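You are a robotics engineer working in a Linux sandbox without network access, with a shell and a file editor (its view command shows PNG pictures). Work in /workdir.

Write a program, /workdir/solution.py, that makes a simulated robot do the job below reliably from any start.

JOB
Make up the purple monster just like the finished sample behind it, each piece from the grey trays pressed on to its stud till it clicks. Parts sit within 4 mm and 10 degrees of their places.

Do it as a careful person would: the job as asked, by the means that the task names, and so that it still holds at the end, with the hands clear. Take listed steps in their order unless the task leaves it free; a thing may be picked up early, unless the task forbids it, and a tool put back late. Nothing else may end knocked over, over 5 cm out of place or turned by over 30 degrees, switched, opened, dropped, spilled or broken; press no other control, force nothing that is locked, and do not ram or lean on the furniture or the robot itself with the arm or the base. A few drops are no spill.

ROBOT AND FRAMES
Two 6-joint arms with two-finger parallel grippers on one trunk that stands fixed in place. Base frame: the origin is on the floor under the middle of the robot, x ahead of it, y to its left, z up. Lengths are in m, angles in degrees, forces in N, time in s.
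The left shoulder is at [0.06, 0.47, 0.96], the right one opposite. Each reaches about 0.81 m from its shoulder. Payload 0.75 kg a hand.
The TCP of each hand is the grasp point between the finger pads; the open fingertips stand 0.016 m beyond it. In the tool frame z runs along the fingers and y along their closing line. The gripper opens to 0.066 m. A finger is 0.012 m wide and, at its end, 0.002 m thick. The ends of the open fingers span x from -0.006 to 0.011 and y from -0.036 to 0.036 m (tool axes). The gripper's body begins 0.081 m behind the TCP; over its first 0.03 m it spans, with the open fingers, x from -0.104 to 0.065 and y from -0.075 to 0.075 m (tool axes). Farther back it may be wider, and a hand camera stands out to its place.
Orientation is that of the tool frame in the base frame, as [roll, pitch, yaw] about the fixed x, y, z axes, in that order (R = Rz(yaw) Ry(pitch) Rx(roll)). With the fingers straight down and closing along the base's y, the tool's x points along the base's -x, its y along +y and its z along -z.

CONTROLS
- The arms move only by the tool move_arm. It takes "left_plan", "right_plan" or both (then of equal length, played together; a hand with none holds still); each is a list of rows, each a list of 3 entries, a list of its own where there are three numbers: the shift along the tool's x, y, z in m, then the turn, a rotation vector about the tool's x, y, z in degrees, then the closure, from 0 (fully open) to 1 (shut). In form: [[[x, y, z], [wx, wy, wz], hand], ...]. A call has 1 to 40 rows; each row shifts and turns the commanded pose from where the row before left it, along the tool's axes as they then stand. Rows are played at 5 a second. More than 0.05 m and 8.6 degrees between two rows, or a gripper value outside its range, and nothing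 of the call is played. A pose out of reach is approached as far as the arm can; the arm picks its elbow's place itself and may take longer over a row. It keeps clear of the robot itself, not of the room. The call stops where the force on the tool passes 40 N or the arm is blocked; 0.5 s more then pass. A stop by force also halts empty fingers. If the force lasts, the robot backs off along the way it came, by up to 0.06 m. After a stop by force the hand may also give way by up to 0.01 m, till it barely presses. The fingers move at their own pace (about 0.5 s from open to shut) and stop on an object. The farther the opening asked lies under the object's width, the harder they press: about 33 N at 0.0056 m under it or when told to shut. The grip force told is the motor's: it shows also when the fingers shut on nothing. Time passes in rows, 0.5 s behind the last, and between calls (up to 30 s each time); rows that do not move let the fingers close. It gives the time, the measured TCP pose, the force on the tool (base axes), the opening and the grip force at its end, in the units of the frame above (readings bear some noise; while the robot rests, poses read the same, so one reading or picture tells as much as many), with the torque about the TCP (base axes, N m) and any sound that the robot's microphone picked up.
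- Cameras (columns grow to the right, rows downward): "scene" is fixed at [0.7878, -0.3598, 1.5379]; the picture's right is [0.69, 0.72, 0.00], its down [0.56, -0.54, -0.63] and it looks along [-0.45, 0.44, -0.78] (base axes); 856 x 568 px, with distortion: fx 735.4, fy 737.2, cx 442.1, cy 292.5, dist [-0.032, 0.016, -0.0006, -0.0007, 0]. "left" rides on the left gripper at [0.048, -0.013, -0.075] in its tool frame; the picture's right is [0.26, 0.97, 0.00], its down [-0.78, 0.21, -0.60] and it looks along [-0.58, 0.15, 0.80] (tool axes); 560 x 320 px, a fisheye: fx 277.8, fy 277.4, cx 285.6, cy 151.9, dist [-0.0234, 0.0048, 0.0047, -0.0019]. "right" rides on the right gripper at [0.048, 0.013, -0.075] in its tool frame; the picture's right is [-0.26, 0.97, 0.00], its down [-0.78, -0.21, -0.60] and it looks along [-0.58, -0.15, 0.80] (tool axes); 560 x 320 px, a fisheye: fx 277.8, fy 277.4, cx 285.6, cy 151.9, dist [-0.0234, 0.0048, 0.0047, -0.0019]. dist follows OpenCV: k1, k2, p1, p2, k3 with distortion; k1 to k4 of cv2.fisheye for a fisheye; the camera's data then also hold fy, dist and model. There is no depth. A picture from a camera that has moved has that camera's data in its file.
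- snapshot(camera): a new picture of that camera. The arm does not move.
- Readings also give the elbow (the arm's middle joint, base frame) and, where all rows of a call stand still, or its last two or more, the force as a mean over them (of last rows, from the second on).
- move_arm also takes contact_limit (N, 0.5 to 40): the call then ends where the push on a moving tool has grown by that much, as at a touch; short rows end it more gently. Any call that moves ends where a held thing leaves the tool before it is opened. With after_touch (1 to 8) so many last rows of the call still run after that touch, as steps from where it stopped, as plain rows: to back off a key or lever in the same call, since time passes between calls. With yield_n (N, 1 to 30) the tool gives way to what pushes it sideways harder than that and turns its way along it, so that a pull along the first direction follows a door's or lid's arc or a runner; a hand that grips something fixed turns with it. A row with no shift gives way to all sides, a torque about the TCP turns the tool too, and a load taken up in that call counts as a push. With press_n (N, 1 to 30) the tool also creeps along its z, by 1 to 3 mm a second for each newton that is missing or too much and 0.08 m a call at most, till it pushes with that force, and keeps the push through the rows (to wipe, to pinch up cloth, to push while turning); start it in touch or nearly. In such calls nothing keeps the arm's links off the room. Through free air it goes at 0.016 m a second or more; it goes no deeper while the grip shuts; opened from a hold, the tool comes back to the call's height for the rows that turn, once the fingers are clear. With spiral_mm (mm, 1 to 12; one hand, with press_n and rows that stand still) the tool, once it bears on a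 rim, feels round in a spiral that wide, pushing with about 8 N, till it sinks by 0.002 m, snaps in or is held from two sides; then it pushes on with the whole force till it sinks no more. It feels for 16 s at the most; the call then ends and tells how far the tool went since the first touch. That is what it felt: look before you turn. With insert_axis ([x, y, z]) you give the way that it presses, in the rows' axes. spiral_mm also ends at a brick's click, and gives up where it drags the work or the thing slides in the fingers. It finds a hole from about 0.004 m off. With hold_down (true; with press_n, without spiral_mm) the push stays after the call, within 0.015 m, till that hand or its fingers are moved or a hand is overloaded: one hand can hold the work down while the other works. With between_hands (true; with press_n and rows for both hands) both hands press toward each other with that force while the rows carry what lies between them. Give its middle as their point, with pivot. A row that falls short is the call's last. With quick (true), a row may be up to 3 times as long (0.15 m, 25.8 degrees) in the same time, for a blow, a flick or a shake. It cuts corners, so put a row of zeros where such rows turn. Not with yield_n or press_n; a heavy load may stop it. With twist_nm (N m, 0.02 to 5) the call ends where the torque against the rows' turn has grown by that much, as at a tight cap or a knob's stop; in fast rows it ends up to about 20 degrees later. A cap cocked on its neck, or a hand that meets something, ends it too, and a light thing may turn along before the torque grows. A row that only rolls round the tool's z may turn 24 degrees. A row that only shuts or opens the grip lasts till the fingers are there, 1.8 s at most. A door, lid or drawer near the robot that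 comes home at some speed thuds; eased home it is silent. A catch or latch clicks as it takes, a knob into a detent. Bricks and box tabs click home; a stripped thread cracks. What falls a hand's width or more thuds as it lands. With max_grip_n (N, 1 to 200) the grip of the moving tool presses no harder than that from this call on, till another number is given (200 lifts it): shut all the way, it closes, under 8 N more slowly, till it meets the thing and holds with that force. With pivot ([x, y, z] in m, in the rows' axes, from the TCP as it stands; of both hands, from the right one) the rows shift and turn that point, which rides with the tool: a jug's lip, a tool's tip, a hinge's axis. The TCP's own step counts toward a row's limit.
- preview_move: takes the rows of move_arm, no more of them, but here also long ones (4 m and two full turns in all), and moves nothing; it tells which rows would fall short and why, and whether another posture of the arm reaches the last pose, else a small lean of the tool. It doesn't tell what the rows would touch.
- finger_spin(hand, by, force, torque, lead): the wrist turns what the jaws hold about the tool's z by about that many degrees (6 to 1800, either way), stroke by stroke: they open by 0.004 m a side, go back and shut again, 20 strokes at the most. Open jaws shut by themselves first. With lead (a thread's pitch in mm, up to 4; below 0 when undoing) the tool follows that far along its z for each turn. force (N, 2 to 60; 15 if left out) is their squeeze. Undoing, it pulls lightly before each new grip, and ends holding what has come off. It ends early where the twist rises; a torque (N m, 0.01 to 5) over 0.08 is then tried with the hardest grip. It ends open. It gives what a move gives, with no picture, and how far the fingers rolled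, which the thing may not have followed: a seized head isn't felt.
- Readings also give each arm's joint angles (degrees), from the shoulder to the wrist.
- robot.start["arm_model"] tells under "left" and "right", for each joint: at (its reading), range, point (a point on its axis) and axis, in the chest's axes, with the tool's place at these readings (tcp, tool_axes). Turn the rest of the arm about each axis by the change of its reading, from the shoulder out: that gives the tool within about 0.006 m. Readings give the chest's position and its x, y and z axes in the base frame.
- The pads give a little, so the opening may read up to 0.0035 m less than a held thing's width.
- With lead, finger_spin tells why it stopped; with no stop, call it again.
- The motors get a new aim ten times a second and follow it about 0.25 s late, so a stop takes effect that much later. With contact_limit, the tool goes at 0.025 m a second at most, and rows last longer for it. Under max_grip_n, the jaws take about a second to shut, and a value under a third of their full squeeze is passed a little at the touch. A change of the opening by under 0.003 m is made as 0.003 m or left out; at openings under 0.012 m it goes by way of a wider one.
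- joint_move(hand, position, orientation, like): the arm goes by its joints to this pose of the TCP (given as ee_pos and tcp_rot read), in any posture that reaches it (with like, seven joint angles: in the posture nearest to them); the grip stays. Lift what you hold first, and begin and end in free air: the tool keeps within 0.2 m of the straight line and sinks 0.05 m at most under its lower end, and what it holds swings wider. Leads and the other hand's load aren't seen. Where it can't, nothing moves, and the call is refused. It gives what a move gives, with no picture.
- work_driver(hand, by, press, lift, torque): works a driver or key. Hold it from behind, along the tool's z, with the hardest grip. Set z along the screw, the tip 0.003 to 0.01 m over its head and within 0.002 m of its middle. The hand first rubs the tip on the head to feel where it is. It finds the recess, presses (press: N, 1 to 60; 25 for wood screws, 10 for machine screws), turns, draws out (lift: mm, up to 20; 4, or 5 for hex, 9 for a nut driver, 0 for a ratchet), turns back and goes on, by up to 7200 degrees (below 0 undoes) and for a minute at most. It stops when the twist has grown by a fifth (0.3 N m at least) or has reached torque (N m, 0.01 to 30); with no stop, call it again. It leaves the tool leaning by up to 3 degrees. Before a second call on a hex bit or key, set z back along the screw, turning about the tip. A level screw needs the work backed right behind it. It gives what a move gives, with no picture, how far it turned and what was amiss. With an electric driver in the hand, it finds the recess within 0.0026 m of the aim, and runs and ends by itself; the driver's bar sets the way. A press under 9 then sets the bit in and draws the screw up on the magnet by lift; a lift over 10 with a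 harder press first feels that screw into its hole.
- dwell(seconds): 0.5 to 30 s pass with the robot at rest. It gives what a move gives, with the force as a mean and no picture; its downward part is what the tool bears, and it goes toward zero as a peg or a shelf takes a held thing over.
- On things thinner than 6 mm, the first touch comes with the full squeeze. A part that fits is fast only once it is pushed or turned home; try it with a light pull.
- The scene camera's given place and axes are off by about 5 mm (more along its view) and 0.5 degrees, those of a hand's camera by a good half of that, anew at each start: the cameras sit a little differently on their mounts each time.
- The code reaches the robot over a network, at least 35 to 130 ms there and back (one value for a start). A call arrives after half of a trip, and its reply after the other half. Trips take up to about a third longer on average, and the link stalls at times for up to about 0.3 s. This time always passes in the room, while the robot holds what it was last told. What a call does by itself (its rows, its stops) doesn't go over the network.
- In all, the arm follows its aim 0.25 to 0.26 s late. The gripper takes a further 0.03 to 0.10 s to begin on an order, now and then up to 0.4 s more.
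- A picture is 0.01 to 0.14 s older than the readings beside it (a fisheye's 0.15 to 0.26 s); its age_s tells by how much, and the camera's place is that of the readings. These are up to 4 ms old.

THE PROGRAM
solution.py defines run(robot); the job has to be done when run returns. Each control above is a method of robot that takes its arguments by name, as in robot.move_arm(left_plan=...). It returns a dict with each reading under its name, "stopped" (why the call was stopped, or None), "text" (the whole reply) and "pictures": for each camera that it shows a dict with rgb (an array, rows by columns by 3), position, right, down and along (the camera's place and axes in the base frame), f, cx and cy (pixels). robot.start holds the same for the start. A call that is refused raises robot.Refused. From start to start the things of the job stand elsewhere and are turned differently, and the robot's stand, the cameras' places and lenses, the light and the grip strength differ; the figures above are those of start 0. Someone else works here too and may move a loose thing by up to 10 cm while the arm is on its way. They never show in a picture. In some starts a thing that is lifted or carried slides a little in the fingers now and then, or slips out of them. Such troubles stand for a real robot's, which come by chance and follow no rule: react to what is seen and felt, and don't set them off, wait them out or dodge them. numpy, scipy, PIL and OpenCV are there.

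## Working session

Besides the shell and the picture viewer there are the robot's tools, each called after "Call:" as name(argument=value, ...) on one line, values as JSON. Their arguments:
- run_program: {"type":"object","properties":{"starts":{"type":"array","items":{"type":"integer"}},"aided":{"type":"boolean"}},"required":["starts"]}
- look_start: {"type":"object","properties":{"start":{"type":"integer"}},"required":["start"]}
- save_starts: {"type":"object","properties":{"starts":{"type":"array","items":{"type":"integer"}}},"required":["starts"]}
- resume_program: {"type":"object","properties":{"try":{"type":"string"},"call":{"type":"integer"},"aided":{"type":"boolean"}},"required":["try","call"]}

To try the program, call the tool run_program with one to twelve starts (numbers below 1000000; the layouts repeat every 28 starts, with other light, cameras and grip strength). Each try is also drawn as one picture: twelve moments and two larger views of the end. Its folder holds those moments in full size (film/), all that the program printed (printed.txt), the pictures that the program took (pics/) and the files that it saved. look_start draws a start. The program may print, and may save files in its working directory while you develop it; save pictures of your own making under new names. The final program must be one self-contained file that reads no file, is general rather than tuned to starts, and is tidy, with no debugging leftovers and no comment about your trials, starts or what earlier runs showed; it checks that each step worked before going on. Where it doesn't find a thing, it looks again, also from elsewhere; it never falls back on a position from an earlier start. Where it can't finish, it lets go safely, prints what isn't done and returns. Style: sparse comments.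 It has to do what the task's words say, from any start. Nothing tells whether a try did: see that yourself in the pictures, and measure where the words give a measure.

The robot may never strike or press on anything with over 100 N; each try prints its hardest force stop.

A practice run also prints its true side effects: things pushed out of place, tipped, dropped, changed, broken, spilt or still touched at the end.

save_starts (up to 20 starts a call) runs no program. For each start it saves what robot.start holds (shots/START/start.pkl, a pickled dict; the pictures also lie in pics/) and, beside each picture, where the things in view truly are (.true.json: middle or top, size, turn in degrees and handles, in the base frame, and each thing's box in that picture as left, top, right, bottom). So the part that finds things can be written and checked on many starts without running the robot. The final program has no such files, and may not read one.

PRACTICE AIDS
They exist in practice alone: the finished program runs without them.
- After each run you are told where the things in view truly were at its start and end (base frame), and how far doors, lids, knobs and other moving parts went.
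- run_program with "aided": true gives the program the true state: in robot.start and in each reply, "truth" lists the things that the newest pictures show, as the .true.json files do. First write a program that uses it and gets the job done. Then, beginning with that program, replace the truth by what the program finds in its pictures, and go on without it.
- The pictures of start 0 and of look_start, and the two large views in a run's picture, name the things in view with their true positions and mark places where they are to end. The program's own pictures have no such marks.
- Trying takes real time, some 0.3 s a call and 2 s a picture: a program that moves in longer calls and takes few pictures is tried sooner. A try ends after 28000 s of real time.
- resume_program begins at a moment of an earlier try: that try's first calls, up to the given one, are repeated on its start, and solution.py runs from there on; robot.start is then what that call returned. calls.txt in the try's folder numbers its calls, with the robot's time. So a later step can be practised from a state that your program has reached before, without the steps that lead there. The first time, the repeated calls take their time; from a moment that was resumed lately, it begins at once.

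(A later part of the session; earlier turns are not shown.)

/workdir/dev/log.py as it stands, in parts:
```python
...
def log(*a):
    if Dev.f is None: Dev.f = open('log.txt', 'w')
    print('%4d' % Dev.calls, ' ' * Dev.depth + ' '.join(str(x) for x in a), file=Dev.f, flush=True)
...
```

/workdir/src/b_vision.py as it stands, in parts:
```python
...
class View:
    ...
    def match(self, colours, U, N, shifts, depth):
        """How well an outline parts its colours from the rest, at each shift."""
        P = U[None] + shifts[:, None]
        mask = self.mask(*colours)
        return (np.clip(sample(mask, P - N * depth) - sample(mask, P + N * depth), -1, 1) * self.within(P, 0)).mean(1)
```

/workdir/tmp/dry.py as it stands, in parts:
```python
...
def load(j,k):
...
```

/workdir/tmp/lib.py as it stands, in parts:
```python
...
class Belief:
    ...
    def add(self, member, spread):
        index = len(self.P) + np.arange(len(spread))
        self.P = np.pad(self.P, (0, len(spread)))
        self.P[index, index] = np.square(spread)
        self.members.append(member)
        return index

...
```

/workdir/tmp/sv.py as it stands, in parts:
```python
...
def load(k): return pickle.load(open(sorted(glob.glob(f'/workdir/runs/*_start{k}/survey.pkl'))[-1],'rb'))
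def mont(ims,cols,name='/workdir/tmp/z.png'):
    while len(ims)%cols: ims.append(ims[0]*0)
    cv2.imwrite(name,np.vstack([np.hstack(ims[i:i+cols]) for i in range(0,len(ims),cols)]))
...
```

View /workdir/runs/020_start3/film.png

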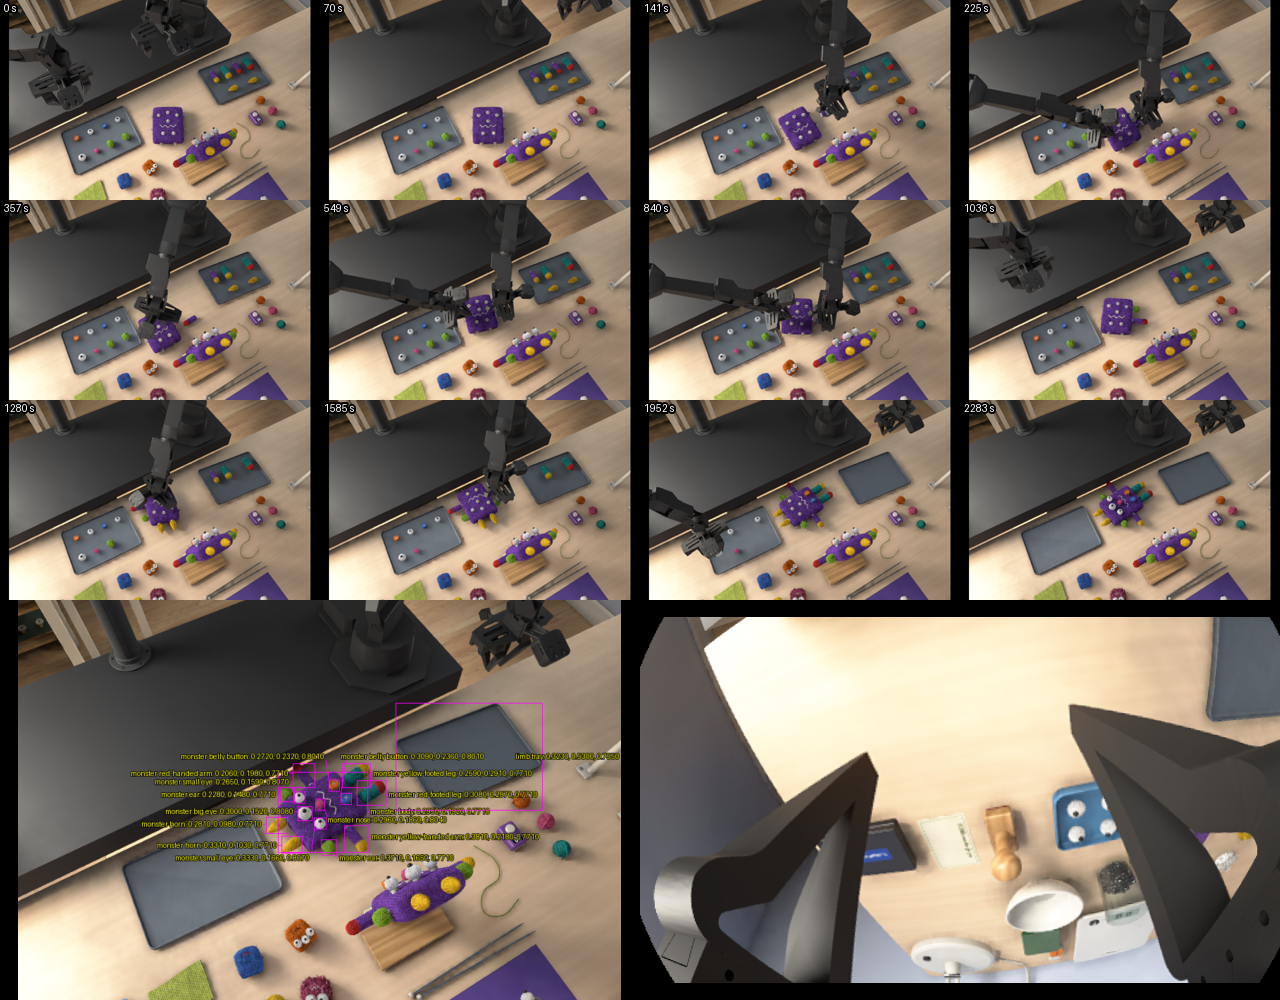

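```bash
cd /workdir; wc runs/020_start3/log.txt; tail -1 runs/020_start3/log.txt; sed -n 14,175p runs/020_start3/log.txt | grep -v 'locate' | cut -c1-170
```

```text
 1156 12627 68400 runs/020_start3/log.txt
1098 END real 1601 cpu 161
  13    found: tray 1.00 [1.]
  15  look 6 left <260 510 1005 h-4 t0> tool 1.2 0.0 body 0.9 0.0 0.3s
  15    found: yellow-handed arm 0.76 [0.74]
  15    found: red-handed arm 0.74 [0.83]
  15    found: red-footed leg 0.86 [0.9]
  15    found: yellow-footed leg 0.79 [0.88]
  15    found: first horn 0.97 [1.]
  15    found: second horn 0.95 [1.]
  18  look 7 right <315 44 981 h64 t21> tool 11.3 3.2 body 6.5 0.9 0.3s
  20  look 8 right <365 78 893 h78 t31> tool 1.6 0.2 body 1.3 0.3 0.3s
  22  look 9 right <246 -144 1081 h2 t0> tool 1.9 0.5 body 0.9 -0.2 0.2s
  22    found: tray 1.00 [1.]
  24  look 10 right <227 -64 1010 h-1 t0> tool 0.9 0.1 body 0.4 0.0 0.2s
  24    found: first ear 0.97 [1.   0.83]
  24    found: second ear 0.99 [0.96 0.67]
  24    found: blue button 1.00 [1.]
  24    found: orange button 1.00 [1.]
  24    found: nose 1.00 [1.]
  24    found: first small eye 1.00 [1. 1.]
  24    found: second small eye 1.00 [1. 1.]
  24    found: big eye 0.97 [0.96]
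  24 advance red-handed arm
  24  present red-handed arm
  24   station [red-handed arm second ear]
  24    -> <360 140 750 h90 t0> 2.0s
  24   handle [<385 162 750 h61 t0> <381 158 750 h66 t0> <377 155 750 h70 t0> <373 151 750 h75 t0>]
  24    -> [<-2 3 63 h-120 t0> 7] 0.2s
  24   take_hold left body  0.02 [0.003 0.008]
  27      weak: body 0.12 [0. 0.]; second small eye 0.39 [0.]
  27      LOST ['body', 'second small eye']
  27    look 11 left <386 159 857 h-59 t1> tool 0.5 0.1 body 0.1 -0.0 1.1s
  27    TROUBLE the body is not where it was
  27 recover
  29 advance red-handed arm
  29  find body
  31     found: body 0.98 [1.   0.82]
  31   look 12 left <311 143 1019 h2 t0> tool 0.3 0.1 body 59.5 4.4 1.2s
  31  present red-handed arm
  31   station [red-handed arm second ear]
  31    -> <380 130 750 h90 t0> 1.6s
  31   handle [<413 208 750 h65 t0> <404 209 750 h65 t0> <395 209 750 h65 t0> <386 209 750 h65 t0>]
  31    -> [<-3 8 63 h140 t0> 19] 0.2s
  31   take_hold left body  0.02 [0.003 0.008]
  33      weak: tray 1.00 [0.49]
  33    look 13 left <416 208 851 h-155 t0> tool 0.9 0.1 body 0.2 -0.0 0.4s
  35    look 14 left <415 208 839 h-155 t0> tool 0.1 0.1 body 0.1 -0.0 0.4s
  37    arrive [ 0.84 -0.01  0.47] 1
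  43     weak: blue button 0.50 [0.45]; first small eye 0.46 [0.25]
  43   look 15 left <372 126 863 h-130 t0> tool 0.4 0.4 body 0.6 0.2 0.4s
  43   station [red-handed arm second ear]
  43  route red-handed arm
  43   -> [left [-0.121 0] True] 0.0s
  43  pick left red-handed arm [-0.121 0]
  43   take_hold left red-handed arm  0.0342 [0.0167 0.0227]
  45    look 16 left <302 554 832 h-7 t1> tool 2.0 0.2 body 0.2 0.1 0.3s
  47    look 17 left <296 555 799 h-6 t0> tool 3.7 0.2 body 1.4 0.2 0.2s
  49    arrive [-0.35 -0.53 -0.61] 1
  52     weak: red-handed arm 0.78 [0.32 0.  ]
  52   look 18 left <298 556 814 h-7 t0> tool 2.6 0.2 body 1.1 -0.2 held [ 0.47  0.22 -0.23] 2.7 misfit [-34.77 122.09 372.34] 0.3s
  52   in hand [25.64  0.22  8.2 ] [-1.   -0.01 -0.06] w 0.0193
  52  press_on left red-handed arm
  54     weak: red-handed arm 0.82 [0.26 0.  ]
  54   look 19 left <395 233 830 h90 t4> tool 0.8 0.1 body 0.5 0.0 held [-0.    0.11 -0.1 ] 0.7 misfit [-52.54   1.13  19.8 ] 0.3s
  54   hold_down red-handed arm [<396 214 777 h91 t3> <395 233 830 h90 t4>]
  56    look 20 right <393 81 855 h59 t39> tool 0.5 0.3 body 1.0 0.1 0.5s
  58    arrive [-0.37  0.69  1.1 ] 1
  59    held -0.6900422372630374 F [ 0.4  0.1 23.6]
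  61     weak: red-handed arm 0.81 [0.32 0.  ]
  61   look 21 left <396 227 784 h91 t3> tool 0.3 0.1 body 0.7 -0.2 held [0.2  0.07 0.04] 0.9 misfit [-7.17 -2.1  12.35] 0.3s
  65   arrive [ 0.06 -0.59 -0.63] 4
  66     weak: red-handed arm 0.83 [0.32]
  66   look 22 left <394 223 776 h92 t4> tool 0.2 0.0 body 0.1 -0.1 held [0.11 0.03 0.13] 0.7 misfit [0.89 0.35 8.29] 0.3s
  67   arrive [-0.13 -0.22  0.2 ] 1
  68     weak: red-handed arm 0.82 [0.35]
  68   look 23 left <394 224 777 h91 t5> tool 0.1 0.1 body 0.0 -0.1 held [0.16 0.04 0.04] 0.8 misfit [-0.06  0.27  8.55] 0.3s
  68   push left red-handed arm
  69    pushed [0.27 0.15 2.22] F [-1.4  1.2  1.6] 0.0193 
  70    pushed [-0.59  0.9  -1.32] F [-1.1  1.5  0.1] 0.0193 
  71    pushed [-0.8   0.94 -2.83] F [-0.5  3.5 -1.2] 0.0193 
  72    pushed [-0.89  0.65 -3.54] F [-4.2  6.5 -0.5] 0.0193 
  73    pushed [-0.94  0.42 -3.85] F [-4.7  8.5 -1. ] 0.0193 
  74    pushed [-1.15 -0.35 -4.45] F [-4.4 11.1 -0.1] 0.0193 
  75    pushed [-1.35 -0.73 -4.65] F [-2.7 11.8 -1.5] 0.0193 
  76    pushed [-1.89 -1.13 -5.48] F [-3.7 13.9 -0.5] 0.0193 
  77    pushed [-2.02 -1.66 -5.97] F [-4.9 16.9 -2.6] 0.0193 
  78    pushed [ 5.02  1.05 10.24] F [ 4.  -1.7 -2.4] 0.0193 
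  78    -> False 0.1s
  79     weak: red-handed arm 0.83 [0.38]
  79   look 24 left <394 225 772 h91 t4> tool 0.1 0.0 body 2.5 -0.1 held [-0.04  0.04  0.46] 1.3 misfit [ 5.55  3.36 11.74] 0.3s
  81   arrive [ 0.07 -1.14 -0.5 ] 2
  82     weak: red-handed arm 0.80 [0.41]
  82   look 25 left <396 222 776 h92 t6> tool 0.1 0.1 body 0.1 -0.0 held [ 0.17  0.04 -0.08] 0.5 misfit [0.51 0.12 7.82] 0.3s
  82   push left red-handed arm
  83    pushed [0.12 0.12 3.07] F [-2.3  1.5  2.1] 0.0193 
  84    pushed [ 0.2   0.86 -1.85] F [-2.7  2.5  1.2] 0.0193 
  85    pushed [ 0.06  0.83 -2.57] F [-3.8  5.5 -0.1] 0.0193 
  86    pushed [ 0.01  0.72 -3.29] F [-4.1  7.2 -0.5] 0.0193 
  87    pushed [-0.1   0.49 -3.49] F [-2.7  8.5  0.9] 0.0193 
  88    pushed [-0.3   0.15 -4.  ] F [-3.5  9.6 -1.3] 0.0193 
  89    pushed [-0.54 -0.31 -4.4 ] F [-3.5 11.6 -0.3] 0.0193 
  90    pushed [-0.59 -0.9  -4.88] F [-3.5 14.4 -1.1] 0.0193 
  91    pushed [-0.85 -1.76 -5.48] F [-5.2 17.1 -1.7] 0.0193 
  92    pushed [ 5.53  0.2  10.89] F [ 4.4 -2.8 -2.5] 0.0193 
  92    -> False 0.1s
  93     weak: red-handed arm 0.81 [0.4]
  93   look 26 left <397 225 771 h92 t6> tool 0.1 0.0 body 1.5 -0.4 held [0.13 0.03 0.28] 0.9 misfit [ 5.89  2.24 11.35] 0.3s
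  94   arrive [-0.27  0.12  0.03] 1
  95     weak: red-handed arm 0.74 [0.43]
  95   look 27 left <398 223 774 h92 t8> tool 0.1 0.1 body 0.1 0.0 held [ 0.07  0.02 -0.01] 0.4 misfit [1.85 0.77 9.08] 0.3s
  95   push left red-handed arm
  96    pushed [1.99 0.63 3.52] F [-3.   1.6  2.1] 0.0193 
  97    pushed [ 0.7   0.86 -2.84] F [-1.7  0.2  1.8] 0.0193 
  98    pushed [ 0.76  0.7  -3.55] F [-2.4  4.6  1.7] 0.0193 
  99    pushed [ 0.71  0.59 -3.85] F [-3.4  7.2  0.9] 0.0193 
 100    pushed [ 0.58  0.24 -4.45] F [-3.6  9.5  0.4] 0.0193 
 101    pushed [ 0.42  0.19 -4.85] F [-4.  11.6 -1.8] 0.0193 
 102    pushed [ 0.39 -0.07 -5.15] F [-1.7 10.3  0.4] 0.0193 
 103    pushed [ 0.3  -0.66 -5.45] F [-4.3 16.  -1.3] 0.0193 
 104    pushed [ 0.03 -1.23 -5.75] F [-2.7 15.3  0.2] 0.0193 
 105    pushed [ 5.83 -0.24 10.74] F [ 1.7 -1.1 -1.1] 0.0193 
 105    -> False 0.1s
 106     weak: red-handed arm 0.77 [0.47]
 106   look 28 left <399 224 770 h92 t7> tool 0.1 0.0 body 2.4 -0.4 held [-0.06  0.01  0.36] 0.7 misfit [ 6.3   2.61 11.5 ] 0.3s
 110   arrive [-0.15  0.82  0.01] 4
 111     weak: red-handed arm 0.80 [0.47]
 111   look 29 left <402 223 778 h92 t8> tool 0.2 0.1 body 0.4 0.0 held [ 0.06  0.01 -0.24] 0.2 misfit [-1.87 -0.6   9.46] 0.3s
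 111   push left red-handed arm
 112    pushed [-1.4  -0.37  2.6 ] F [-3.6  2.3  1.8] 0.0193 
 113    pushed [-1.49 -0.46  1.79] F [-2.2  3.9  1.3] 0.0193 
 114    pushed [-1.4  -0.97  1.7 ] F [-3.6  8.1  0.7] 0.0193 
 115    pushed [-1.52 -1.45  1.4 ] F [-2.3  9.5  0.3] 0.0193 
 116    pushed [-1.57 -1.74  1.2 ] F [-2.8 11.4  0.1] 0.0193 
 117    pushed [-1.41 -2.17  1.02] F [-0.6 11.  -1.3] 0.0193 
 118    pushed [-1.51 -2.48  0.82] F [-3.2 13.4  0. ] 0.0193 
 119    pushed [-1.72 -2.89  0.32] F [-2.4 16.7  0. ] 0.0193 
 120    pushed [-1.73 -3.48  0.04] F [-4.1 18.3 -1.6] 0.0193 
 121    pushed [ 3.67  0.   11.34] F [ 3.  -1.5 -2.4] 0.0193 
 121    -> False 0.1s
```

```bash
cd /workdir; cat > tmp/vm.py <<'E'
import sys,cv2,numpy as np,glob
d=sorted(glob.glob('/workdir/runs/'+sys.argv[1]+'*'))[0]
crop=None; a=sys.argv[2:]
if a[0][0]=='c': crop=[int(x) for x in a[0][1:].split(',')]; a=a[1:]
ims=[]
for n in a:
    im=cv2.imread(d+'/v%03d.jpg'%int(n))
    if crop: im=cv2.resize(im[crop[1]:crop[3],crop[0]:crop[2]],None,fx=1.5,fy=1.5)
    cv2.putText(im,n,(5,20),0,.7,(255,255,0),2); ims.append(im)
w=max(1,1700//ims[0].shape[1]); w=min(w,len(ims))
while len(ims)%w: ims.append(ims[0]*0)
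cv2.imwrite('/workdir/tmp/z.png',np.vstack([np.hstack(ims[i:i+w]) for i in range(0,len(ims),w)]))
E
python tmp/vm.py 020 11 17 18 22
```

```text
(no output)
```

View /workdir/tmp/z.png

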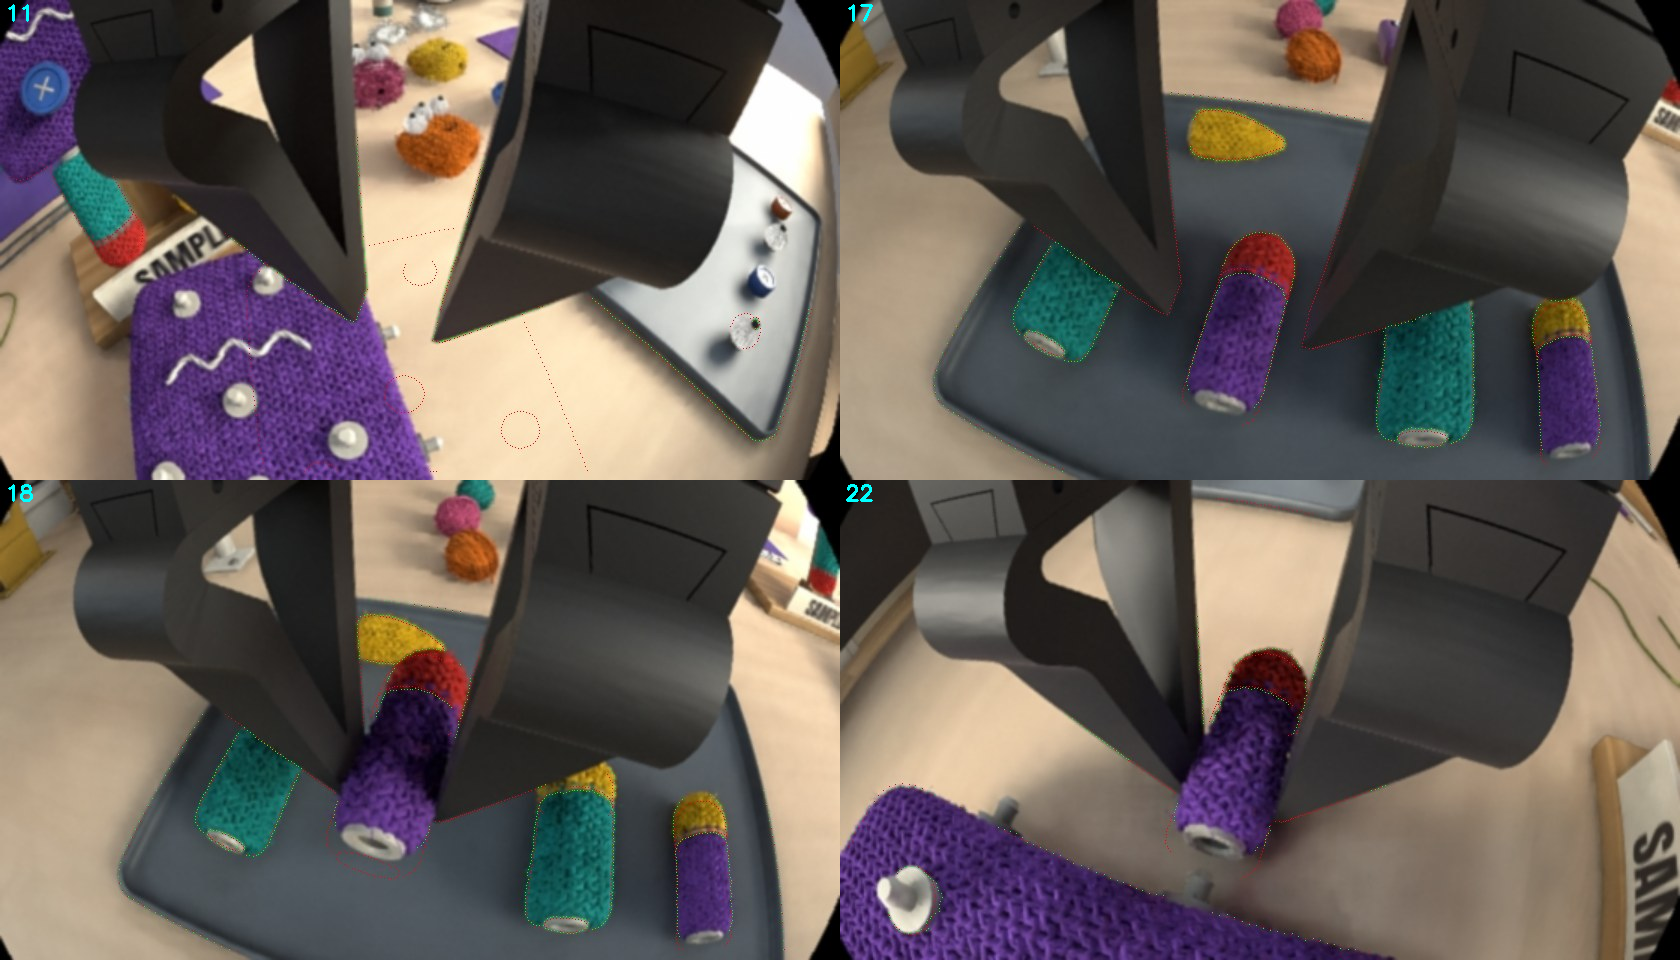

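```bash
cd /workdir; python tmp/vm.py 020 c120,180,800,480 16 17; python - <<'E'
import pickle,numpy as np,collections
S=collections.defaultdict(set)
for k in range(28):
    for t in pickle.load(open(f'/workdir/tmp/lay{k}.pkl','rb')):
        if t['centre'][2]<.79 and 'monster' in t['name']: S[t['name']].add(tuple(np.round(t.get('size',[0]),4)))
for n,v in S.items(): print(n,[tuple(map(float,x)) for x in list(v)[:4]],len(v))
E
grep -n 'look 6 \|locate' runs/020_start3/log.txt | sed -n 4,12p
```

```text
monster body [(0.115, 0.14, 0.042)] 1
monster big eye [(0.025, 0.025, 0.025)] 1
monster nose [(0.017, 0.017, 0.017)] 1
monster small eye [(0.019, 0.019, 0.023)] 1
monster belly button [(0.019, 0.019, 0.012)] 1
monster horn [(0.021, 0.021, 0.041)] 1
monster ear [(0.023, 0.023, 0.026)] 1
monster yellow-handed arm [(0.02, 0.02, 0.057)] 1
monster red-footed leg [(0.026, 0.026, 0.061)] 1
monster red-handed arm [(0.02, 0.02, 0.057)] 1
monster yellow-footed leg [(0.026, 0.026, 0.061)] 1
three-eyed monster topper [(0.045, 0.042, 0.048)] 1
15:  15  look 6 left <260 510 1005 h-4 t0> tool 1.2 0.0 body 0.9 0.0 0.3s
16:  15    locate yellow-handed arm 0.78 [291.46 447.03 764.6 ] [1. 0. 0.]
18:  15    locate red-handed arm 0.71 [304.96 556.53 764.6 ] [1. 0. 0.]
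20:  15    locate red-footed leg 0.70 [313.96 610.53 767.5 ] [1. 0. 0.]
22:  15    locate yellow-footed leg 0.71 [300.46 501.03 767.5 ] [1. 0. 0.]
24:  15    locate first horn 0.80 [390.46 565.53 764.5 ] [-0. -1.  0.]
26:  15    locate second horn 0.79 [378.46 469.53 764.5 ] [-0. -1.  0.]
28:  15    locate first small eye 0.53 [378.46 439.53 763.95] [0. 0. 1.]
29:  15    locate second small eye 0.53 [378.46 439.53 763.95] [0. 0. 1.]
```

View /workdir/tmp/z.png

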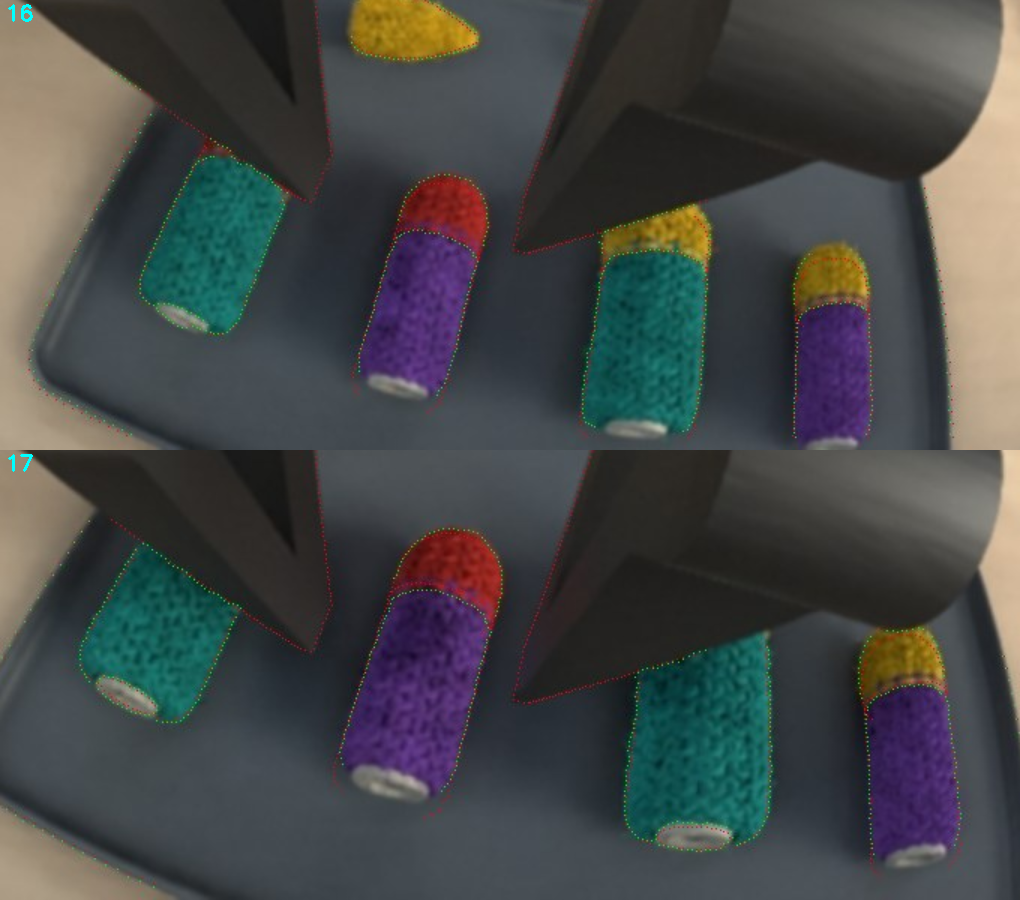

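```bash
cd /workdir; cat > tmp/sm.py <<'E'
import sys,re,glob
def summary(path,full=True):
    out=[]; cur=''
    for L in open(path):
        m=re.match(r'\s*(\d+)\s+(.*)',L)
        if not m: continue
        c,t=int(m[1]),m[2]
        if t.startswith('advance') or t.startswith('inspect') or t.startswith('END'): out.append(cur); cur='%d %s:'%(c,t.replace('advance ','') if not t.startswith('inspect') else 'inspect')
        elif t.startswith('look'): n=t.split()[1]; cur=cur.replace('@@',n)
        elif t.startswith('take_hold'): cur+=' drag' if 'body' in t else ' '+t.split()[1][0].upper()+'pick@@'
        elif t.startswith('set_down'): cur+=' down'
        elif t.startswith('find'): cur+=' FIND '+t[5:]
        elif t.startswith('study'): cur+=' study'
        elif t.startswith('push '): cur+=' |'
        elif t.startswith('pushed'):
            g=re.findall(r'-?\d+\.\d*',t); cur+='%.1f%s '%(float(g[2]),'S' if 'snap' in t else '')
        elif t.startswith('TROUBLE'): cur+=' !!'+t[8:]+'(%d)'%c
        elif t.startswith('LOST'): cur+=' LOST@@'+t[5:].replace("'",'')
        elif t.startswith(('HEARD','STOPPED','Traceback')): cur+=' '+t[:60]+'(%d)'%c
        elif t.startswith('JUMP') and c>5: cur+=' J'
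    out.append(cur); return [o for o in out if o]
if __name__=='__main__':
    for d in sorted(glob.glob('/workdir/runs/'+sys.argv[1]+'*')):
        print('==',d.split('/')[-1])
        for o in summary(d+'/log.txt'):
            if len(sys.argv)<3 or re.search(r'!!|HEARD|STOPPED|Trace|END|\|.*\|| J',o): print(o[:330])
E
python tmp/sm.py 020
```

```text
== 020_start3
24 red-handed arm: drag LOST11[body, second small eye] !!the body is not where it was(27)
29 red-handed arm: FIND body drag Lpick16 |2.2 -1.3 -2.8 -3.5 -3.9 -4.5 -4.7 -5.5 -6.0 10.2  |3.1 -1.9 -2.6 -3.3 -3.5 -4.0 -4.4 -4.9 -5.5 10.9  |3.5 -2.8 -3.5 -3.9 -4.5 -4.8 -5.2 -5.5 -5.8 10.7  |2.6 1.8 1.7 1.4 1.2 1.0 0.8 0.3 0.0 11.3  |3.5 -0.6 -3.0 -3.4 -3.9 -4.4 -5.0 -5.2 -5.6 10.8  |3.7 1.6 1.5 1.3 1.4 1.2 0.8 0.5 0.0 11.6
153 red-handed arm: down drag Lpick39 |3.8 0.6 0.3 -3.3 -3.7 -4.2 -4.5 -4.5 -4.7 9.6  |3.1 0.6 0.2 -3.7 -4.1 -4.2 -4.4 -4.5 -4.6 11.4  |3.2 -2.2 -3.1 -3.7 -4.4 -4.6 -4.8 -4.8 -5.0 10.1  |3.4 1.9 1.7 0.1 -4.0 -4.5 -4.8 -5.0 -5.2 10.6  |2.6 0.3 -0.1 -3.0 -4.0 -4.5 -4.6 -4.7 -5.3 11.1  |3.0 0.7 0.3 -4.5 -4.8 -5.2 -5.4 -5.3 -5.5 11.
292 red-handed arm: down drag Lpick61 |2.3 -1.2 -3.4 -3.6 -4.1 -4.5 -4.7 -5.4 -5.6 12.1  |4.1 -0.5 -3.0 -3.3 -4.1 -4.3 -4.5 -4.9 -5.0 12.3  |2.0 -0.8 -1.2 -1.2 -4.1 -4.5 -5.0 -5.1 -5.3 12.5  |2.9 1.1 0.6 0.0 -0.6 -4.3 -4.5 -4.7 -4.9 12.2  |2.4 -0.3 -3.9 -4.0 -4.7 -5.0 -5.1 -5.3 -5.3 12.2  |3.1 1.4 1.5 1.5 1.4 1.3 0.9 0.8 0.5 10.
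430 red-handed arm: down Lpick82 |3.8 -2.3 -2.5 -2.9 -3.1 -3.1 -4.2S 
477 second ear: Lpick90 LOST91[tray] |2.9 2.4 2.0 1.7 1.3 1.2 0.0S 
511 first horn: FIND tray drag Lpick102 |3.3 1.6 1.4 0.8 0.4 0.1 -0.1 -1.5S 
566 second horn: Lpick110 |5.7 1.8 1.7 1.5 1.2 0.8 -0.5S 
607 yellow-handed arm: drag Lpick122 |3.6 2.5 2.3 2.0 1.7 0.4S 
658 first ear: Lpick130 |3.4 2.1 1.4 1.0 -0.2 -0.7 -9.9 -10.3 -21.3 10.5  LOST138[body] !!the body is not where it was(696)
701 first ear: FIND body J down drag Lpick145 |6.4 5.3 4.2 2.8 -1.4 -3.0 -4.1 -7.1S 
761 red-footed leg: drag LOST154[tray] LOST155[body] FIND body drag LOST159[body] FIND body drag Lpick164 |3.9 2.5 2.0 1.5 1.0 -0.1S 
839 yellow-footed leg: Lpick172 |3.4 2.2 2.0 1.5 0.5S 
873 blue button: Lpick180 |2.2 0.5S 
897 orange button: Lpick187 LOST190[tray] |3.3 0.7S 
923 big eye: FIND tray Rpick195 !!the big eye sits badly in the hand(936)
939 big eye: down Lpick200 LOST203[second small eye] |3.2 1.5 0.5S 
975 first small eye: Lpick207 |3.8 0.6 0.4 -0.2 -0.3 -0.6 -0.9 -1.4 -3.2 2.7  LOST218[tray] |5.4 4.1 3.7 3.6S 
1038 second small eye: FIND tray Lpick221 |2.7 0.6 -0.2 -0.2 -0.3 -0.4 -0.7 -1.4S 
1074 nose: Lpick228 |4.6 1.2 0.3S 
1098 END real 1601 cpu 161:
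```

```bash
cd /workdir; cat > tmp/lg.py <<'E'
import sys,re,glob
d=sorted(glob.glob('/workdir/runs/'+sys.argv[1]+'*'))[0]
for r in sys.argv[2:]:
    a,b=map(int,r.split('-'))
    for L in open(d+'/log.txt'):
        m=re.match(r'\s*(\d+)\s+(.*)',L)
        if m and a<=int(m[1])<=b and not m[2].startswith(('locate','->','push ','take_hold','route')):
            t=re.sub(r'(\d\.\d)\d+',r'\1',re.sub(r'\s+',' ',m[2])) if not m[2].startswith(('weak','found')) else re.sub(r'\s+',' ',m[2])
            print(m[1],re.sub(r' \d+\.\ds$','',t).replace('[ ','[').replace(' ]',']')[:170])
    print()
E
python tmp/lg.py 020 668-700 735-755 761-800 988-1036
```

```text
668 weak: first horn 0.44 [0.38]
668 look 132 left <342 -54 816 h-1 t0> tool 0.3 0.1 body 0.6 -0.0 held [0.1 -0.1 -0.5] 1.7 misfit [-40.8 -50.5 -274.2]
668 in hand [15.1 -0.1 3.9] [-1. 0.0 0.0] w 0.0
668 press_on left first ear
670 look 133 left <359 255 829 h74 t5> tool 0.7 0.1 body 0.8 0.0 held [0.1 0.0 -0.3] 0.7 misfit [-53.4 -0.8 16.2]
670 hold_down first ear [<354 239 776 h74 t5> <359 255 829 h74 t5>]
672 look 134 right <339 122 868 h87 t54> tool 0.2 0.1 body 0.3 0.2
675 arrive [2.6 6.8 17.7] 2
676 held 0.0 F [-0.4 -2.6 16.4]
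678 look 135 left <361 252 783 h75 t5> tool 0.2 0.0 body 0.8 -0.4 held [0.0 0.0 -0.2] 1.6 misfit [-7. -2.6 13.5]
682 arrive [1.1 -0.2 -0.4] 4
683 look 136 left <358 248 776 h74 t5> tool 0.1 0.0 body 0.2 -0.1 held [0.0 -0.0 -0.0] 0.3 misfit [0.3 -0.8 9.2]
684 arrive [0.1 -0.1 0.2] 1
685 look 137 left <357 248 776 h74 t5> tool 0.2 0.0 body 0.1 -0.0 held [0.0 -0.0 -0.0] 0.3 misfit [-0.1 -0.2 8.9]
686 pushed [-0.2 -0.3 3.3] F [-1.7 1.8 1.4] 0.0 
687 pushed [0.1 -0.6 2.1] F [-1.6 4.3 1.8] 0.0 
688 pushed [0. -0.9 1.4] F [-0.9 6.3 -0.6] 0.0 
689 pushed [-0.0 -1.0 0.9] F [-1.6 8.8 -0.4] 0.0 
690 pushed [-0.3 -1.6 -0.2] F [0.3 9. 0.3] 0.0 
691 pushed [-0.4 -2.4 -0.6] F [-0.6 10.3 0.2] 0.0 
692 pushed [-0.3 -0.1 -9.8] F [0.3 7.7 -0.3] 0.0 
693 pushed [-0.4 -0.5 -10.2] F [-2.3 10.8 -0.7] 0.0 
694 pushed [-0.8 2.1 -21.3] F [1.4 7.2 -3.8] 0.0 
695 pushed [2.9 -0.8 10.4] F [3.3 -2.1 -2.6] 0.0 
696 weak: body 0.03 [0.]
696 LOST ['body']
696 look 138 left <359 249 773 h74 t5> tool 0.0 0.0 body 0.0 -0.0 held [0.2 -0.0 -0.5] 0.6 misfit [2.3 -0.8 10.1]
696 TROUBLE the body is not where it was
696 recover

736 weak: tray 1.00 [0.39]; first small eye 0.52 [0. 0.92]
736 look 147 left <332 -6 817 h-45 t0> tool 0.3 0.0 body 0.0 -0.1 held [-0.1 -0.2 0.8] 2.7 misfit [-40.1 -6.1 -233.2]
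736 in hand [15.4 -0.2 6.2] [-0.9 0.0 0.1] w 0.0
736 press_on left first ear
738 look 148 left <316 268 832 h90 t6> tool 0.5 0.2 body 0.2 0.1 held [0.2 0.0 -0.3] 2.4 misfit [-53.9 -2.0 14.7]
738 hold_down first ear [<314 253 778 h90 t7> <316 268 832 h90 t6>]
740 weak: yellow-handed arm 0.55 [0.41]
740 look 149 right <323 128 849 h87 t52> tool 0.6 0.3 body 0.2 0.3
742 arrive [-0.6 -0.8 -1.0] 1
743 held -0.4 F [0.1 -0.4 24.9]
745 look 150 left <314 268 783 h91 t7> tool 0.2 0.0 body 0.7 -0.3 held [0.0 0.0 -0.1] 1.8 misfit [-5.0 -0.1 13.6]
746 arrive [-0.4 0.9 -0.3] 1
747 look 151 left <314 264 778 h90 t7> tool 0.1 0.0 body 0.1 -0.1 held [0.0 0.0 0.0] 0.9 misfit [0.3 0.5 10.1]
748 pushed [0.3 -0.3 6.3] F [-4.1 6.6 4.] 0.0 
749 pushed [-0.2 -1.4 5.3] F [-4.8 8.9 5.2] 0.0 
750 pushed [-0.2 -2.4 4.1] F [-4.7 11.2 9.2] 0.0 
751 pushed [-0.9 -3.1 2.8] F [-4.8 13.4 9.8] 0.0 
752 pushed [-1.0 -2.7 -1.4] F [-3.9 10.5 3.1] 0.0 
753 pushed [-1. -3.1 -2.9] F [-2.9 12.2 5.7] 0.0 
754 pushed [-1.2 -3.6 -4.1] F [-1.3 13.1 1.8] 0.0 
755 pushed [-1.8 -4.1 -7.0] F [-2.6 14.4 2.8] 0.0 snap
755 confirm left first ear

761 look 152 left <319 246 825 h90 t5> tool 0.6 0.2 body 5.3 -1.6
761 advance red-footed leg
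761 present red-footed leg
761 station [red-footed leg yellow-footed leg]
761 handle [<280 175 750 h-92 t0> <280 175 750 h-97 t0> <280 175 750 h-101 t0> <280 176 750 h-106 t0>]
764 weak: tray 1.00 [0.38]
764 look 153 left <290 176 848 h9 t0> tool 0.6 0.1 body 1.4 -0.0
766 weak: tray 1.00 [0.17]
766 LOST ['tray']
766 look 154 left <291 174 837 h8 t0> tool 0.0 0.0 body 0.2 -0.1
768 arrive [0.4 -0.8 -0.4] 1
774 weak: body 0.41 [0. 0.38]; yellow-handed arm 0.08 [0.]; first horn 0.26 [0.]; first ear 0.00 [0.]; second ear 0.00 [0.]
774 LOST ['body']
774 look 155 left <281 172 861 h-94 t1> tool 0.2 0.2 body 0.0 0.0
774 find body
776 found: body 0.99 [1. 1.]
776 found: tray 1.00 [0.98]
776 look 156 left <205 174 1020 h-8 t0> tool 0.4 0.1 body 6.5 56.1
776 station [red-footed leg yellow-footed leg]
776 handle [<279 177 750 h-139 t0> <279 178 750 h-143 t0> <279 178 750 h-148 t0> <279 178 750 h-153 t0>]
778 weak: tray 0.98 [0.28]; first small eye 0.71 [0.45]
778 look 157 left <285 169 853 h-19 t1> tool 0.2 0.1 body 0.3 -0.0
780 weak: tray 0.99 [0.35]
780 look 158 left <286 169 837 h-19 t0> tool 0.2 0.1 body 0.1 0.1
784 arrive [-0.0 0.3 -0.5] 3
790 weak: body 0.39 [0. 0.33]; yellow-handed arm 0.31 [0.]; second horn - [0.]; second ear 0.00 [0.]
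790 LOST ['body']
790 look 159 left <282 173 858 h-75 t1> tool 0.0 0.0 body 0.0 0.0
790 find body
792 found: body 1.00 [1. 1.]
792 look 160 left <205 173 1019 h-7 t0> tool 0.4 0.1 body 4.8 55.4
792 station [red-footed leg yellow-footed leg]
792 handle [<279 179 750 h-139 t0> <280 179 750 h-144 t0> <282 179 750 h-148 t0> <284 179 750 h-153 t0>]
794 weak: tray 1.00 [0.39]
794 look 161 left <286 170 854 h-19 t1> tool 0.4 0.1 body 0.2 0.0
796 weak: tray 0.97 [0.44]
796 look 162 left <286 173 837 h-19 t0> tool 0.1 0.1 body 0.1 -0.0
798 arrive [0.1 0.5 -0.1] 1

988 weak: first small eye 0.78 [0.26 0.26]
988 look 210 left <336 154 858 h-4 t10> tool 0.3 0.1 body 0.6 -0.5 held [20.9 0.0 -17.8] 27.1 misfit [24.3 -3.5 57.0]
990 weak: big eye - [0.]; first small eye 0.49 [0. 0.17]
990 look 211 left <356 151 830 h-3 t38> tool 0.9 0.2 body 0.2 0.2 held [-4.4 -0.3 0.0] 4.7 misfit [-4.2 2.9 21.9]
994 arrive [-0.5 -0.3 -0.3] 4
995 weak: first small eye 0.82 [0.04 0.46]
995 look 212 left <353 153 816 h-3 t33> tool 0.4 0.1 body 0.3 -0.1 held [-6.0 -0.0 7.2] 10.0 misfit [-8.8 2.2 5.9]
999 arrive [0.4 -1.3 0.7] 4
1000 weak: first small eye - [0. 0.6]
1000 look 213 left <347 154 818 h-3 t23> tool 0.4 0.1 body 0.3 -0.4 held [-1.4 -0. 1.7] 0.7 misfit [-2.8 0.9 8.4]
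1003 arrive [-0.4 0.2 0.5] 3
1004 weak: first small eye - [0. 0.5]
1004 look 214 left <344 154 819 h-4 t22> tool 0.7 0.1 body 1.3 -0.5 held [-1.3 -0.0 1.0] 2.4 misfit [-3.3 0.5 8.9]
1005 pushed [-4.9 0.3 3.7] F [1.8 -0.1 5.4] 0.0 
1006 pushed [-5.3 -0.2 0.5] F [1.3 -0.1 4.5] 0.0 
1007 pushed [-5.7 -0.3 0.3] F [3.2 -1.6 9.] 0.0 
1008 pushed [-6.2 -1.0 -0.2] F [2. -1.1 11.7] 0.0 
1009 pushed [-6.4 -1.5 -0.3] F [1.9 -0.8 13.9] 0.0 
1010 pushed [-6.9 -1.9 -0.6] F [3.1 -1.1 17.] 0.0 
1011 pushed [-7.4 -2.5 -0.9] F [3.1 -2. 18.1] 0.0 
1012 pushed [-8.0 -3.1 -1.4] F [4.9 -1.9 20.2] 0.0 
1013 pushed [-8.2 -4.6 -3.1] F [8.5 -3.8 20.4] 0.0 
1014 pushed [-0.2 -5.3 2.6] F [-0.4 0.7 -3.8] 0.0 
1015 weak: first small eye - [0.08 0.35]
1015 look 215 left <341 159 812 h-4 t21> tool 0.4 0.1 body 5.4 -1.2 held [-1.6 0.0 -0.6] 3.6 misfit [-6.8 -3.1 3.5]
1019 arrive [0.1 -0.1 1.7] 4
1020 weak: first small eye - [0.04 0.65]
1020 look 216 left <334 156 819 h-6 t24> tool 0.2 0.1 body 0.1 -0.1 held [-0.9 -0.0 0.6] 2.1 misfit [-1.2 0.5 10.3]
1024 arrive [0.4 -0.6 1.1] 4
1025 weak: first small eye - [0.15 0.74]
1025 look 217 left <333 156 819 h-6 t22> tool 0.3 0.1 body 0.2 0.1 held [-1.4 -0.0 0.6] 2.7 misfit [-1.5 0.7 9.9]
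1029 arrive [-0.3 1.9 -1.5] 4
1030 weak: first small eye - [0. 0.61]
1030 weak: tray 0.99 [0.03]; first small eye - [0. 0.61]
1030 LOST ['tray']
1030 look 218 left <331 157 816 h-6 t19> tool 1.2 0.4 body 1.5 2.1 held [-0.0 -0.0 0.1] 0.3 misfit [3.4 -1.1 7.]
1031 pushed [2.1 -0.6 5.4] F [-1.3 0.9 6.7] 0.0 
1032 pushed [2.0 -0.2 4.1] F [-2.7 4.1 13.1] 0.0 
1033 pushed [0.7 -0.3 3.7] F [-0.9 0.7 15.7] 0.0 
1034 pushed [0.7 -0.3 3.5] F [-1.3 1. 18.8] 0.0 snap
1034 confirm left first small eye
```

```bash
cd /workdir; python tmp/lg.py 020 975-987 | cut -c1-150; python tmp/vm.py 020 c100,100,740,480 208 209 210 211 212 218; cp tmp/z.png tmp/z1.png; python tmp/vm.py 020 154 155 159 135
```

```text
975 look 206 left <305 139 860 h-53 t1> tool 0.2 0.3 body 0.4 0.0
975 advance first small eye
975 pick left first small eye [-1.2 0.1]
977 look 207 left <254 -97 836 h-71 t10> tool 0.2 0.0 body 0.0 -0.0
979 look 208 left <256 -100 802 h-71 t10> tool 0.1 0.0 body 0.0 0.0
983 arrive [-1.4 1.3 -0.2] 3
986 look 209 left <256 -98 819 h-71 t10> tool 0.0 0.0 body 0.0 0.0 held [-0.4 0.0 -0.1] 1.2 misfit [104.6 243.6 3.9]
986 in hand [2.8 0.0 20.0] [-0.1 -0.0 -0.9] w 0.0
986 press_on left first small eye
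```

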